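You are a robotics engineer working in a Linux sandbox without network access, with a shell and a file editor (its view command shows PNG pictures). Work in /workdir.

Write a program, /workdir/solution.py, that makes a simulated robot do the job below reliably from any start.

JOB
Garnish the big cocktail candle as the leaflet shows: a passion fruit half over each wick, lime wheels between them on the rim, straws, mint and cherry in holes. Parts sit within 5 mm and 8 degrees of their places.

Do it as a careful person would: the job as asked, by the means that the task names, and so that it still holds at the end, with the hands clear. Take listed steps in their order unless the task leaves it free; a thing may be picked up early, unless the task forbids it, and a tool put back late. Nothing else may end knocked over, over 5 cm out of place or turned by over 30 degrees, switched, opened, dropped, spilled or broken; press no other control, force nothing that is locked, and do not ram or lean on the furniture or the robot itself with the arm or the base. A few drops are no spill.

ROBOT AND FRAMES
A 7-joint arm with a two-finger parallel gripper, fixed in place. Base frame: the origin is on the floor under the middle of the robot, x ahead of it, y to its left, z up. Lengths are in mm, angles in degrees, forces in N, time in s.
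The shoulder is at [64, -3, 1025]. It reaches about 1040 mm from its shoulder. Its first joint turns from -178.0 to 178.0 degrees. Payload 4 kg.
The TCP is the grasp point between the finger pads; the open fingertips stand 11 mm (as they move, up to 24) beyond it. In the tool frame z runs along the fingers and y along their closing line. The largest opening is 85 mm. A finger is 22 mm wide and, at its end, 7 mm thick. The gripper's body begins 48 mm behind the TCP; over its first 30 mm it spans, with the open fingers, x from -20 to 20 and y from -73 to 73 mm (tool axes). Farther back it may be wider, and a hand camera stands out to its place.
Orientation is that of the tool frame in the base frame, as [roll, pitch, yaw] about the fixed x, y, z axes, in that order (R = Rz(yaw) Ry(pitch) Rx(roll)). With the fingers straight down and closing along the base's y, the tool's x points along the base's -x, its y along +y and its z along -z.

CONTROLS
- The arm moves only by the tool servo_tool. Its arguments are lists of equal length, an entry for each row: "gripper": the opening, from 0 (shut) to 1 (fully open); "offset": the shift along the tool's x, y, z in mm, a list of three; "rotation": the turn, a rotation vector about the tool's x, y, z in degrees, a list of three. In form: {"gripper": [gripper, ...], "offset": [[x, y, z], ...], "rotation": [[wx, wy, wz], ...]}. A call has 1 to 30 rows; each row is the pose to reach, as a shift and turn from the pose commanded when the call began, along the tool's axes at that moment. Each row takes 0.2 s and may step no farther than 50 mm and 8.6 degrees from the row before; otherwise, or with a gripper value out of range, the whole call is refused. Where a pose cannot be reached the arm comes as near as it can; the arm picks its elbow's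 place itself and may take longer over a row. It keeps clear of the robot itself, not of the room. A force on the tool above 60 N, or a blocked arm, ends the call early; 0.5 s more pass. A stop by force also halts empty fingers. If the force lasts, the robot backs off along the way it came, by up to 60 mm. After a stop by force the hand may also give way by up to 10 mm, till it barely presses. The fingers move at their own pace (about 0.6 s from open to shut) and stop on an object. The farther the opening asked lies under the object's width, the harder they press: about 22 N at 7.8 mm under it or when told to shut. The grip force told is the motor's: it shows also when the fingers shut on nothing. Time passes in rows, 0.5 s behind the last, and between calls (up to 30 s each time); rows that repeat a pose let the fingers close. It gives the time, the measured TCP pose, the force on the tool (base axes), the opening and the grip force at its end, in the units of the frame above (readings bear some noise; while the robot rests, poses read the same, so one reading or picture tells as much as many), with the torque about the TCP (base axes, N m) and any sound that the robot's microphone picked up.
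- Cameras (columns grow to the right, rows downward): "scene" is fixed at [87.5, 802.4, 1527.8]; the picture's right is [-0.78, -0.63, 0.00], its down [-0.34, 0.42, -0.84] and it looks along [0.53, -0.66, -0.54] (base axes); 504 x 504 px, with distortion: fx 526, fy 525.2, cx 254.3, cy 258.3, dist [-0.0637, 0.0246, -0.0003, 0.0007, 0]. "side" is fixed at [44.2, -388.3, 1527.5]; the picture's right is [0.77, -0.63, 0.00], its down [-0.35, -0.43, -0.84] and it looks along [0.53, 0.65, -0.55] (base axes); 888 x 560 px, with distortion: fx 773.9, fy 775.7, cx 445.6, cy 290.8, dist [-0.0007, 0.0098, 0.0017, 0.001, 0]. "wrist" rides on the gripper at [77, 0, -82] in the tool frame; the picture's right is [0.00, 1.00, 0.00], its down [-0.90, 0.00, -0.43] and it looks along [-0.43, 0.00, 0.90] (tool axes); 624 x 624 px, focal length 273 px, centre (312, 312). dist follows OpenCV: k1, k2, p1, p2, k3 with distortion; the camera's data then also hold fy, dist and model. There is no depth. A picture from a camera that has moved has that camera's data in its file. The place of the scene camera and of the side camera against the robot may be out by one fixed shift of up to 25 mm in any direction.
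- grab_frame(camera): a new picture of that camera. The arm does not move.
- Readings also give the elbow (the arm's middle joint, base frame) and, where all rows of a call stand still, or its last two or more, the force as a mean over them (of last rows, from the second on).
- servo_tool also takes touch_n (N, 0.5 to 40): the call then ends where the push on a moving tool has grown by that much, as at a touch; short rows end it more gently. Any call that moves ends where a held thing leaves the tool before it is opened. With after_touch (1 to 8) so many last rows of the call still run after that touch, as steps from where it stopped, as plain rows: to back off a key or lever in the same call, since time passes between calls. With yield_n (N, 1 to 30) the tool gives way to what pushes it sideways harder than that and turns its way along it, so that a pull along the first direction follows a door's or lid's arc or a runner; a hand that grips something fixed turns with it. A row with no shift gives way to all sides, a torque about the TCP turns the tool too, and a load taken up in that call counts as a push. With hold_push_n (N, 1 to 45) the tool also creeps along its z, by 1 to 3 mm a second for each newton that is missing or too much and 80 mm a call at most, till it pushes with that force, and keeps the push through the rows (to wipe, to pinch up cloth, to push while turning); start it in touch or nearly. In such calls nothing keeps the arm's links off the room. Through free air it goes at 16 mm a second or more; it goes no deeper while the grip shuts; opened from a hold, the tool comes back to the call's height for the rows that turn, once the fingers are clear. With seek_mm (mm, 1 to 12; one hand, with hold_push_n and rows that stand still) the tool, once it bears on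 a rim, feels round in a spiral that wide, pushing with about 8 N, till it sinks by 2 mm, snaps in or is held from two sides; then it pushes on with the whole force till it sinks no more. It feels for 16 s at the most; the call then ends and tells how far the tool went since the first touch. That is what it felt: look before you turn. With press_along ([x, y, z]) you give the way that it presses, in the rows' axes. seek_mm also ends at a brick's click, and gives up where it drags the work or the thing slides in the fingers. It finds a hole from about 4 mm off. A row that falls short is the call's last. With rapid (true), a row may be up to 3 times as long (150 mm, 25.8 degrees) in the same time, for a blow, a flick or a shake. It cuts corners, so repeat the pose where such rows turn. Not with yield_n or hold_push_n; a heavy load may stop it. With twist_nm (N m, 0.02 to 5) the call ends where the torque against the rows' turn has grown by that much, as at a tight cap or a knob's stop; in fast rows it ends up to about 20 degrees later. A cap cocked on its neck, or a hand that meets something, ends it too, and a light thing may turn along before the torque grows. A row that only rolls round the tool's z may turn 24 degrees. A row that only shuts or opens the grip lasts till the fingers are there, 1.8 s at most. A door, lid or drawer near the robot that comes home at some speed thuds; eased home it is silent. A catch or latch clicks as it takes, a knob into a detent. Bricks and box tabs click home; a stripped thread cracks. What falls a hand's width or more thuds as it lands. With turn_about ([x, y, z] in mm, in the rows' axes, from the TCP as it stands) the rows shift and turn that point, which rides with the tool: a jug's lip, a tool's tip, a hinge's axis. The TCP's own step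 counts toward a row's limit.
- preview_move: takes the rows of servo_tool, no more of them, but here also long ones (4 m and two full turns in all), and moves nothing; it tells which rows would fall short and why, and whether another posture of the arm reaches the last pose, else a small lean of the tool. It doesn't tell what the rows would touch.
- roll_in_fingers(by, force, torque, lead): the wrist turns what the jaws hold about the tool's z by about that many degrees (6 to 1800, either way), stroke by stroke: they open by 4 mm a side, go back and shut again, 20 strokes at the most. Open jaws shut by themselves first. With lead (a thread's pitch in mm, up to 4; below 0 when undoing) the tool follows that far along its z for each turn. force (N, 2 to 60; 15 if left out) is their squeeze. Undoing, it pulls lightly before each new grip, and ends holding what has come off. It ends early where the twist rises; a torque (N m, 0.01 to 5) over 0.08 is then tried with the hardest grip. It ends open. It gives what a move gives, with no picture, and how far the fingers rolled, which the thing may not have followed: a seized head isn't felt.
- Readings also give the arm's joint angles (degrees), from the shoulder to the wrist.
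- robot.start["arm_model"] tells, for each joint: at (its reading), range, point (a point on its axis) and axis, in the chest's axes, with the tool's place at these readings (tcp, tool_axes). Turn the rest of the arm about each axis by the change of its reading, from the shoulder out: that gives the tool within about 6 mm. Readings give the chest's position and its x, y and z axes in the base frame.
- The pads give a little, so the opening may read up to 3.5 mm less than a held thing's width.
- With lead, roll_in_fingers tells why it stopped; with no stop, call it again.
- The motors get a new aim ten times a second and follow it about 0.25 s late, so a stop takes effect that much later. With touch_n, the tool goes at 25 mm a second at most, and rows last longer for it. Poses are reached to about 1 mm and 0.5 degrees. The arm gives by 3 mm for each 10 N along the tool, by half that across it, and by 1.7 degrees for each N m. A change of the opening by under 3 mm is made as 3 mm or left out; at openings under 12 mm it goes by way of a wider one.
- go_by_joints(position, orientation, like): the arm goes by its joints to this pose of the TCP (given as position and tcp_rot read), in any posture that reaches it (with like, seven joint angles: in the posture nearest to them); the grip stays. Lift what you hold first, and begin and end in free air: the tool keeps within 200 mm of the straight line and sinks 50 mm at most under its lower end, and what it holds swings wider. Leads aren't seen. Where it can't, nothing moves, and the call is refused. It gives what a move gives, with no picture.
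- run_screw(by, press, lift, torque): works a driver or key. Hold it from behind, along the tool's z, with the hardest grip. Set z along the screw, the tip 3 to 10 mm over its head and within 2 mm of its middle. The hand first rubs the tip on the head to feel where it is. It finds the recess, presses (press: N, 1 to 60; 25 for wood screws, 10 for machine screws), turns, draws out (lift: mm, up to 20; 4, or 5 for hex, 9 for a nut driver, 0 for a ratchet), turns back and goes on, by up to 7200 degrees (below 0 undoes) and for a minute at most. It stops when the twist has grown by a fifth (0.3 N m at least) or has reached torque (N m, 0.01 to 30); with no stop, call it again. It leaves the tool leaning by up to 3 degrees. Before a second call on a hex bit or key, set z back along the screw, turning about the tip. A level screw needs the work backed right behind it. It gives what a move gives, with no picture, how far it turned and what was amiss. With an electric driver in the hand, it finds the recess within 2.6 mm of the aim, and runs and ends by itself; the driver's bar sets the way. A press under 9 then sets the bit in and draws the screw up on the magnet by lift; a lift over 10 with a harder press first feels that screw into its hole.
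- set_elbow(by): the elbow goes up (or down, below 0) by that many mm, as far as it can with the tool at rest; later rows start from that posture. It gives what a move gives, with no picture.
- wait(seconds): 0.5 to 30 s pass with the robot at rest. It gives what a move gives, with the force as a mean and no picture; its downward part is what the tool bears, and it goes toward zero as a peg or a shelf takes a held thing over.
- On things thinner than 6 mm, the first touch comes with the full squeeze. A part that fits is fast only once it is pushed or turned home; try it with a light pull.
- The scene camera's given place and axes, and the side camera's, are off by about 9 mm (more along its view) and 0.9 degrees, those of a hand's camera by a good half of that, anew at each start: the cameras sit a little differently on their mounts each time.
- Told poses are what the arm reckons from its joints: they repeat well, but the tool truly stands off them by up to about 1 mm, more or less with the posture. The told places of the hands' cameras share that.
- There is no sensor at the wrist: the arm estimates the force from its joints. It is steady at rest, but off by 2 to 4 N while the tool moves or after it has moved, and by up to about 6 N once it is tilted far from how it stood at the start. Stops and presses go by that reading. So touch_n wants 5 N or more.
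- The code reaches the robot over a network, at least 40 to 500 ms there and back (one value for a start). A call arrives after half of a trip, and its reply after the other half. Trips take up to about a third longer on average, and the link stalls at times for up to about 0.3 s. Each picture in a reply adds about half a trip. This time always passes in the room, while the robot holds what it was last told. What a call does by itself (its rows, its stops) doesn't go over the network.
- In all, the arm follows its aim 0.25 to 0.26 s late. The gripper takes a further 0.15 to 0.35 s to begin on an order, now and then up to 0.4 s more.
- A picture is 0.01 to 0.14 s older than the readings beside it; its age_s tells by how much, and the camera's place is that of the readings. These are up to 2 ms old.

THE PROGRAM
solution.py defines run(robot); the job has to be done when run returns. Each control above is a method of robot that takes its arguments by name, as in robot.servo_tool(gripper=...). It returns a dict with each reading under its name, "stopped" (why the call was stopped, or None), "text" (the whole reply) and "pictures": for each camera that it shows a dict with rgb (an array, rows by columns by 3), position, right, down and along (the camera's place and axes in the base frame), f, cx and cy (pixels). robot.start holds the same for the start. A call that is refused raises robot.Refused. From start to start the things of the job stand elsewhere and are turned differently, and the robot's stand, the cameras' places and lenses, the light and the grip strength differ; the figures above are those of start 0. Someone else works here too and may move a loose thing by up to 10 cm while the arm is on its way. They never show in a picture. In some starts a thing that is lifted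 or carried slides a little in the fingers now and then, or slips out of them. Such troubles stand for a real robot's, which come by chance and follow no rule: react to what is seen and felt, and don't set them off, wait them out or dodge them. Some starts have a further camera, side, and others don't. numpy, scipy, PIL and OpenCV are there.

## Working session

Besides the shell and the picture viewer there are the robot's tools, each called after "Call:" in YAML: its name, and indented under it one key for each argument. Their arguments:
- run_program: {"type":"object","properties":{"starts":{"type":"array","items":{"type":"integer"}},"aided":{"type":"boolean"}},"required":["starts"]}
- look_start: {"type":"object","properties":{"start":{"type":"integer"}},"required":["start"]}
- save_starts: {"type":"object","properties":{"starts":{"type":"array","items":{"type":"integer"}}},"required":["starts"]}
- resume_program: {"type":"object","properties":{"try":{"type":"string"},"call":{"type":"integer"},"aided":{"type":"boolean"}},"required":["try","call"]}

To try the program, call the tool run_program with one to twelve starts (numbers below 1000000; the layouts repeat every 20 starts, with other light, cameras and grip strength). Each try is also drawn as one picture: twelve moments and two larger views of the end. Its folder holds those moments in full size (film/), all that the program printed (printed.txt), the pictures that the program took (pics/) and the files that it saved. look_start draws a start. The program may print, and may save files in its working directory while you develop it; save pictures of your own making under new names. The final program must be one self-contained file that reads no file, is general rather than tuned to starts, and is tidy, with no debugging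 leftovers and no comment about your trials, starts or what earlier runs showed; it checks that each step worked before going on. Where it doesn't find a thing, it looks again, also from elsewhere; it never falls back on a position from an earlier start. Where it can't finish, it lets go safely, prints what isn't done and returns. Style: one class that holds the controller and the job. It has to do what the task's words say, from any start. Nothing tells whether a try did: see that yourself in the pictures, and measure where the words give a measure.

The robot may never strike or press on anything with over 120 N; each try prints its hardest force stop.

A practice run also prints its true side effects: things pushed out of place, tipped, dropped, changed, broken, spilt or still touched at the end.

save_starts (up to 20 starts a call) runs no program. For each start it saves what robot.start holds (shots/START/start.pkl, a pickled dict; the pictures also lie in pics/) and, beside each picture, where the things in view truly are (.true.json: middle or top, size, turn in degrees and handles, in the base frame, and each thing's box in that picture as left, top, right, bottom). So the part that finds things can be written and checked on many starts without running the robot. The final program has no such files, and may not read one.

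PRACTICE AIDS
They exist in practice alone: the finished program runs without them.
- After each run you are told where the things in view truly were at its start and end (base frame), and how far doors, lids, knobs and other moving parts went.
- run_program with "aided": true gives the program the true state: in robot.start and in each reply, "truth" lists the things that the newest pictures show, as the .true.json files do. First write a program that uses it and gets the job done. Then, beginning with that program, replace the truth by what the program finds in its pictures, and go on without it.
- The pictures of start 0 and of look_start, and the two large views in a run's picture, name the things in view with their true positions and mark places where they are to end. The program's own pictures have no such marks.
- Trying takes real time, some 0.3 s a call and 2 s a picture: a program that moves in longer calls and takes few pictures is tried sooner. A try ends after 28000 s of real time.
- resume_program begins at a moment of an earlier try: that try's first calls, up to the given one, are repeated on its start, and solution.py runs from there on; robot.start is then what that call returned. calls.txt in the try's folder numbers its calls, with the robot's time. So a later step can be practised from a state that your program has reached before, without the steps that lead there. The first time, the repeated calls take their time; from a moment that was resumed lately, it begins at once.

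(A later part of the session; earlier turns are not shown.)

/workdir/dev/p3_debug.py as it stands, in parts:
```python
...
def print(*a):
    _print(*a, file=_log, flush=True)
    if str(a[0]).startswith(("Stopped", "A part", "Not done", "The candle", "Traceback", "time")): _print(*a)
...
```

View /workdir/runs/027_start418/film.png

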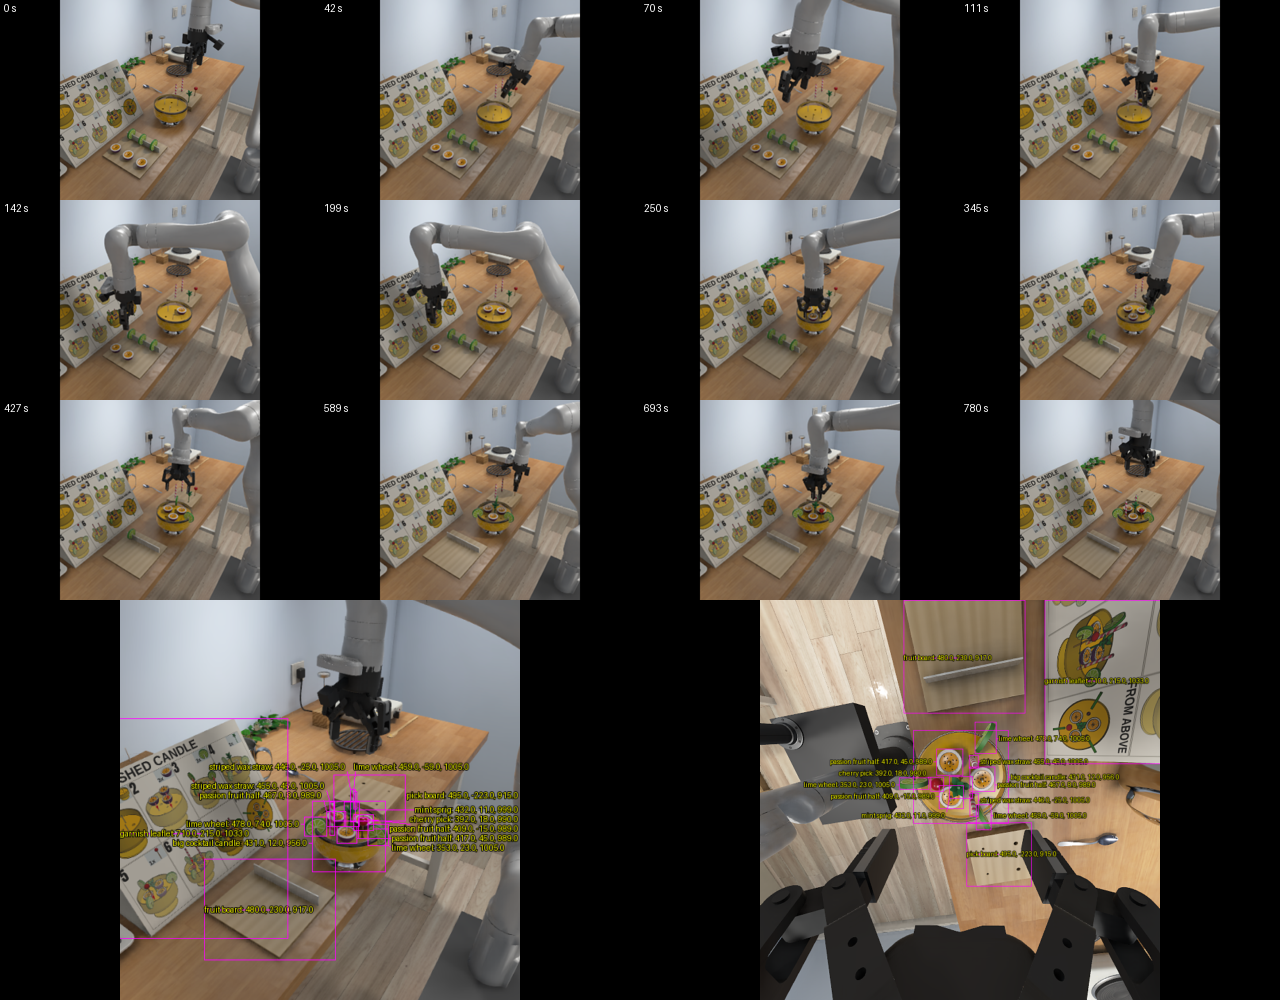

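```bash
cd /workdir && cmp solution.py dev/final_v2.py && echo identical && python3 -c "import ast;t=ast.parse(open('solution.py').read());print([ (type(n).__name__,n.name) for n in t.body if isinstance(n,(ast.ClassDef,ast.FunctionDef))])" && wc -l solution.py && grep -nE "open\(|truth|pickle|imwrite|\.save\(" solution.py; ls runs | tail -25
```

```text
identical
[('ClassDef', 'Record'), ('FunctionDef', 'pose'), ('FunctionDef', 'turn'), ('FunctionDef', 'turn_of'), ('FunctionDef', 'swing'), ('FunctionDef', 'put'), ('FunctionDef', 'level_of'), ('FunctionDef', 'shifted'), ('FunctionDef', 'radial'), ('FunctionDef', 'circle'), ('FunctionDef', 'angle_between'), ('FunctionDef', 'bearing'), ('FunctionDef', 'ramp'), ('FunctionDef', 'hand'), ('FunctionDef', 'spins'), ('FunctionDef', 'tumbles'), ('FunctionDef', 'fingertip'), ('FunctionDef', 'gripper_boxes'), ('FunctionDef', 'gripper_corners'), ('FunctionDef', 'finger_corners'), ('FunctionDef', 'body_corners'), ('FunctionDef', 'clearance'), ('FunctionDef', 'posture'), ('FunctionDef', 'strain'), ('FunctionDef', 'poses_between'), ('FunctionDef', 'leanings'), ('FunctionDef', 'ring_line'), ('FunctionDef', 'lathe'), ('FunctionDef', 'rod'), ('FunctionDef', 'fruit_shape'), ('FunctionDef', 'lime_shape'), ('FunctionDef', 'mint_shape'), ('FunctionDef', 'cherry_shape'), ('FunctionDef', 'straw_shape'), ('FunctionDef', 'fallen'), ('FunctionDef', 'candle_shape'), ('FunctionDef', 'slab'), ('FunctionDef', 'cloud_of'), ('FunctionDef', 'median'), ('FunctionDef', 'tone'), ('FunctionDef', 'project'), ('FunctionDef', 'back_project'), ('FunctionDef', 'sample'), ('FunctionDef', 'hull'), ('FunctionDef', 'covers'), ('FunctionDef', 'in_sight'), ('FunctionDef', 'model_edges'), ('FunctionDef', 'match_edges'), ('FunctionDef', 'misses'), ('FunctionDef', 'fit'),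 ('FunctionDef', 'variations'), ('FunctionDef', 'grid'), ('FunctionDef', 'vote'), ('FunctionDef', 'spots'), ('FunctionDef', 'coloured'), ('FunctionDef', 'paint_out'), ('FunctionDef', 'slot_turn'), ('FunctionDef', 'stick_votes'), ('FunctionDef', 'swung'), ('FunctionDef', 'hole_centre'), ('FunctionDef', 'kind'), ('FunctionDef', 'hold'), ('FunctionDef', 'place'), ('ClassDef', 'Trouble'), ('ClassDef', 'Slipped'), ('ClassDef', 'Garnisher'), ('FunctionDef', 'run')]
1509 solution.py
025_start76
025_start77
025_start78
025_start79
025_start80
026_start400
026_start401
026_start402
026_start403
026_start404
026_start405
026_start406
026_start407
026_start408
026_start409
027_start410
027_start411
027_start412
027_start413
027_start414
027_start415
027_start416
027_start417
027_start418
027_start419
```

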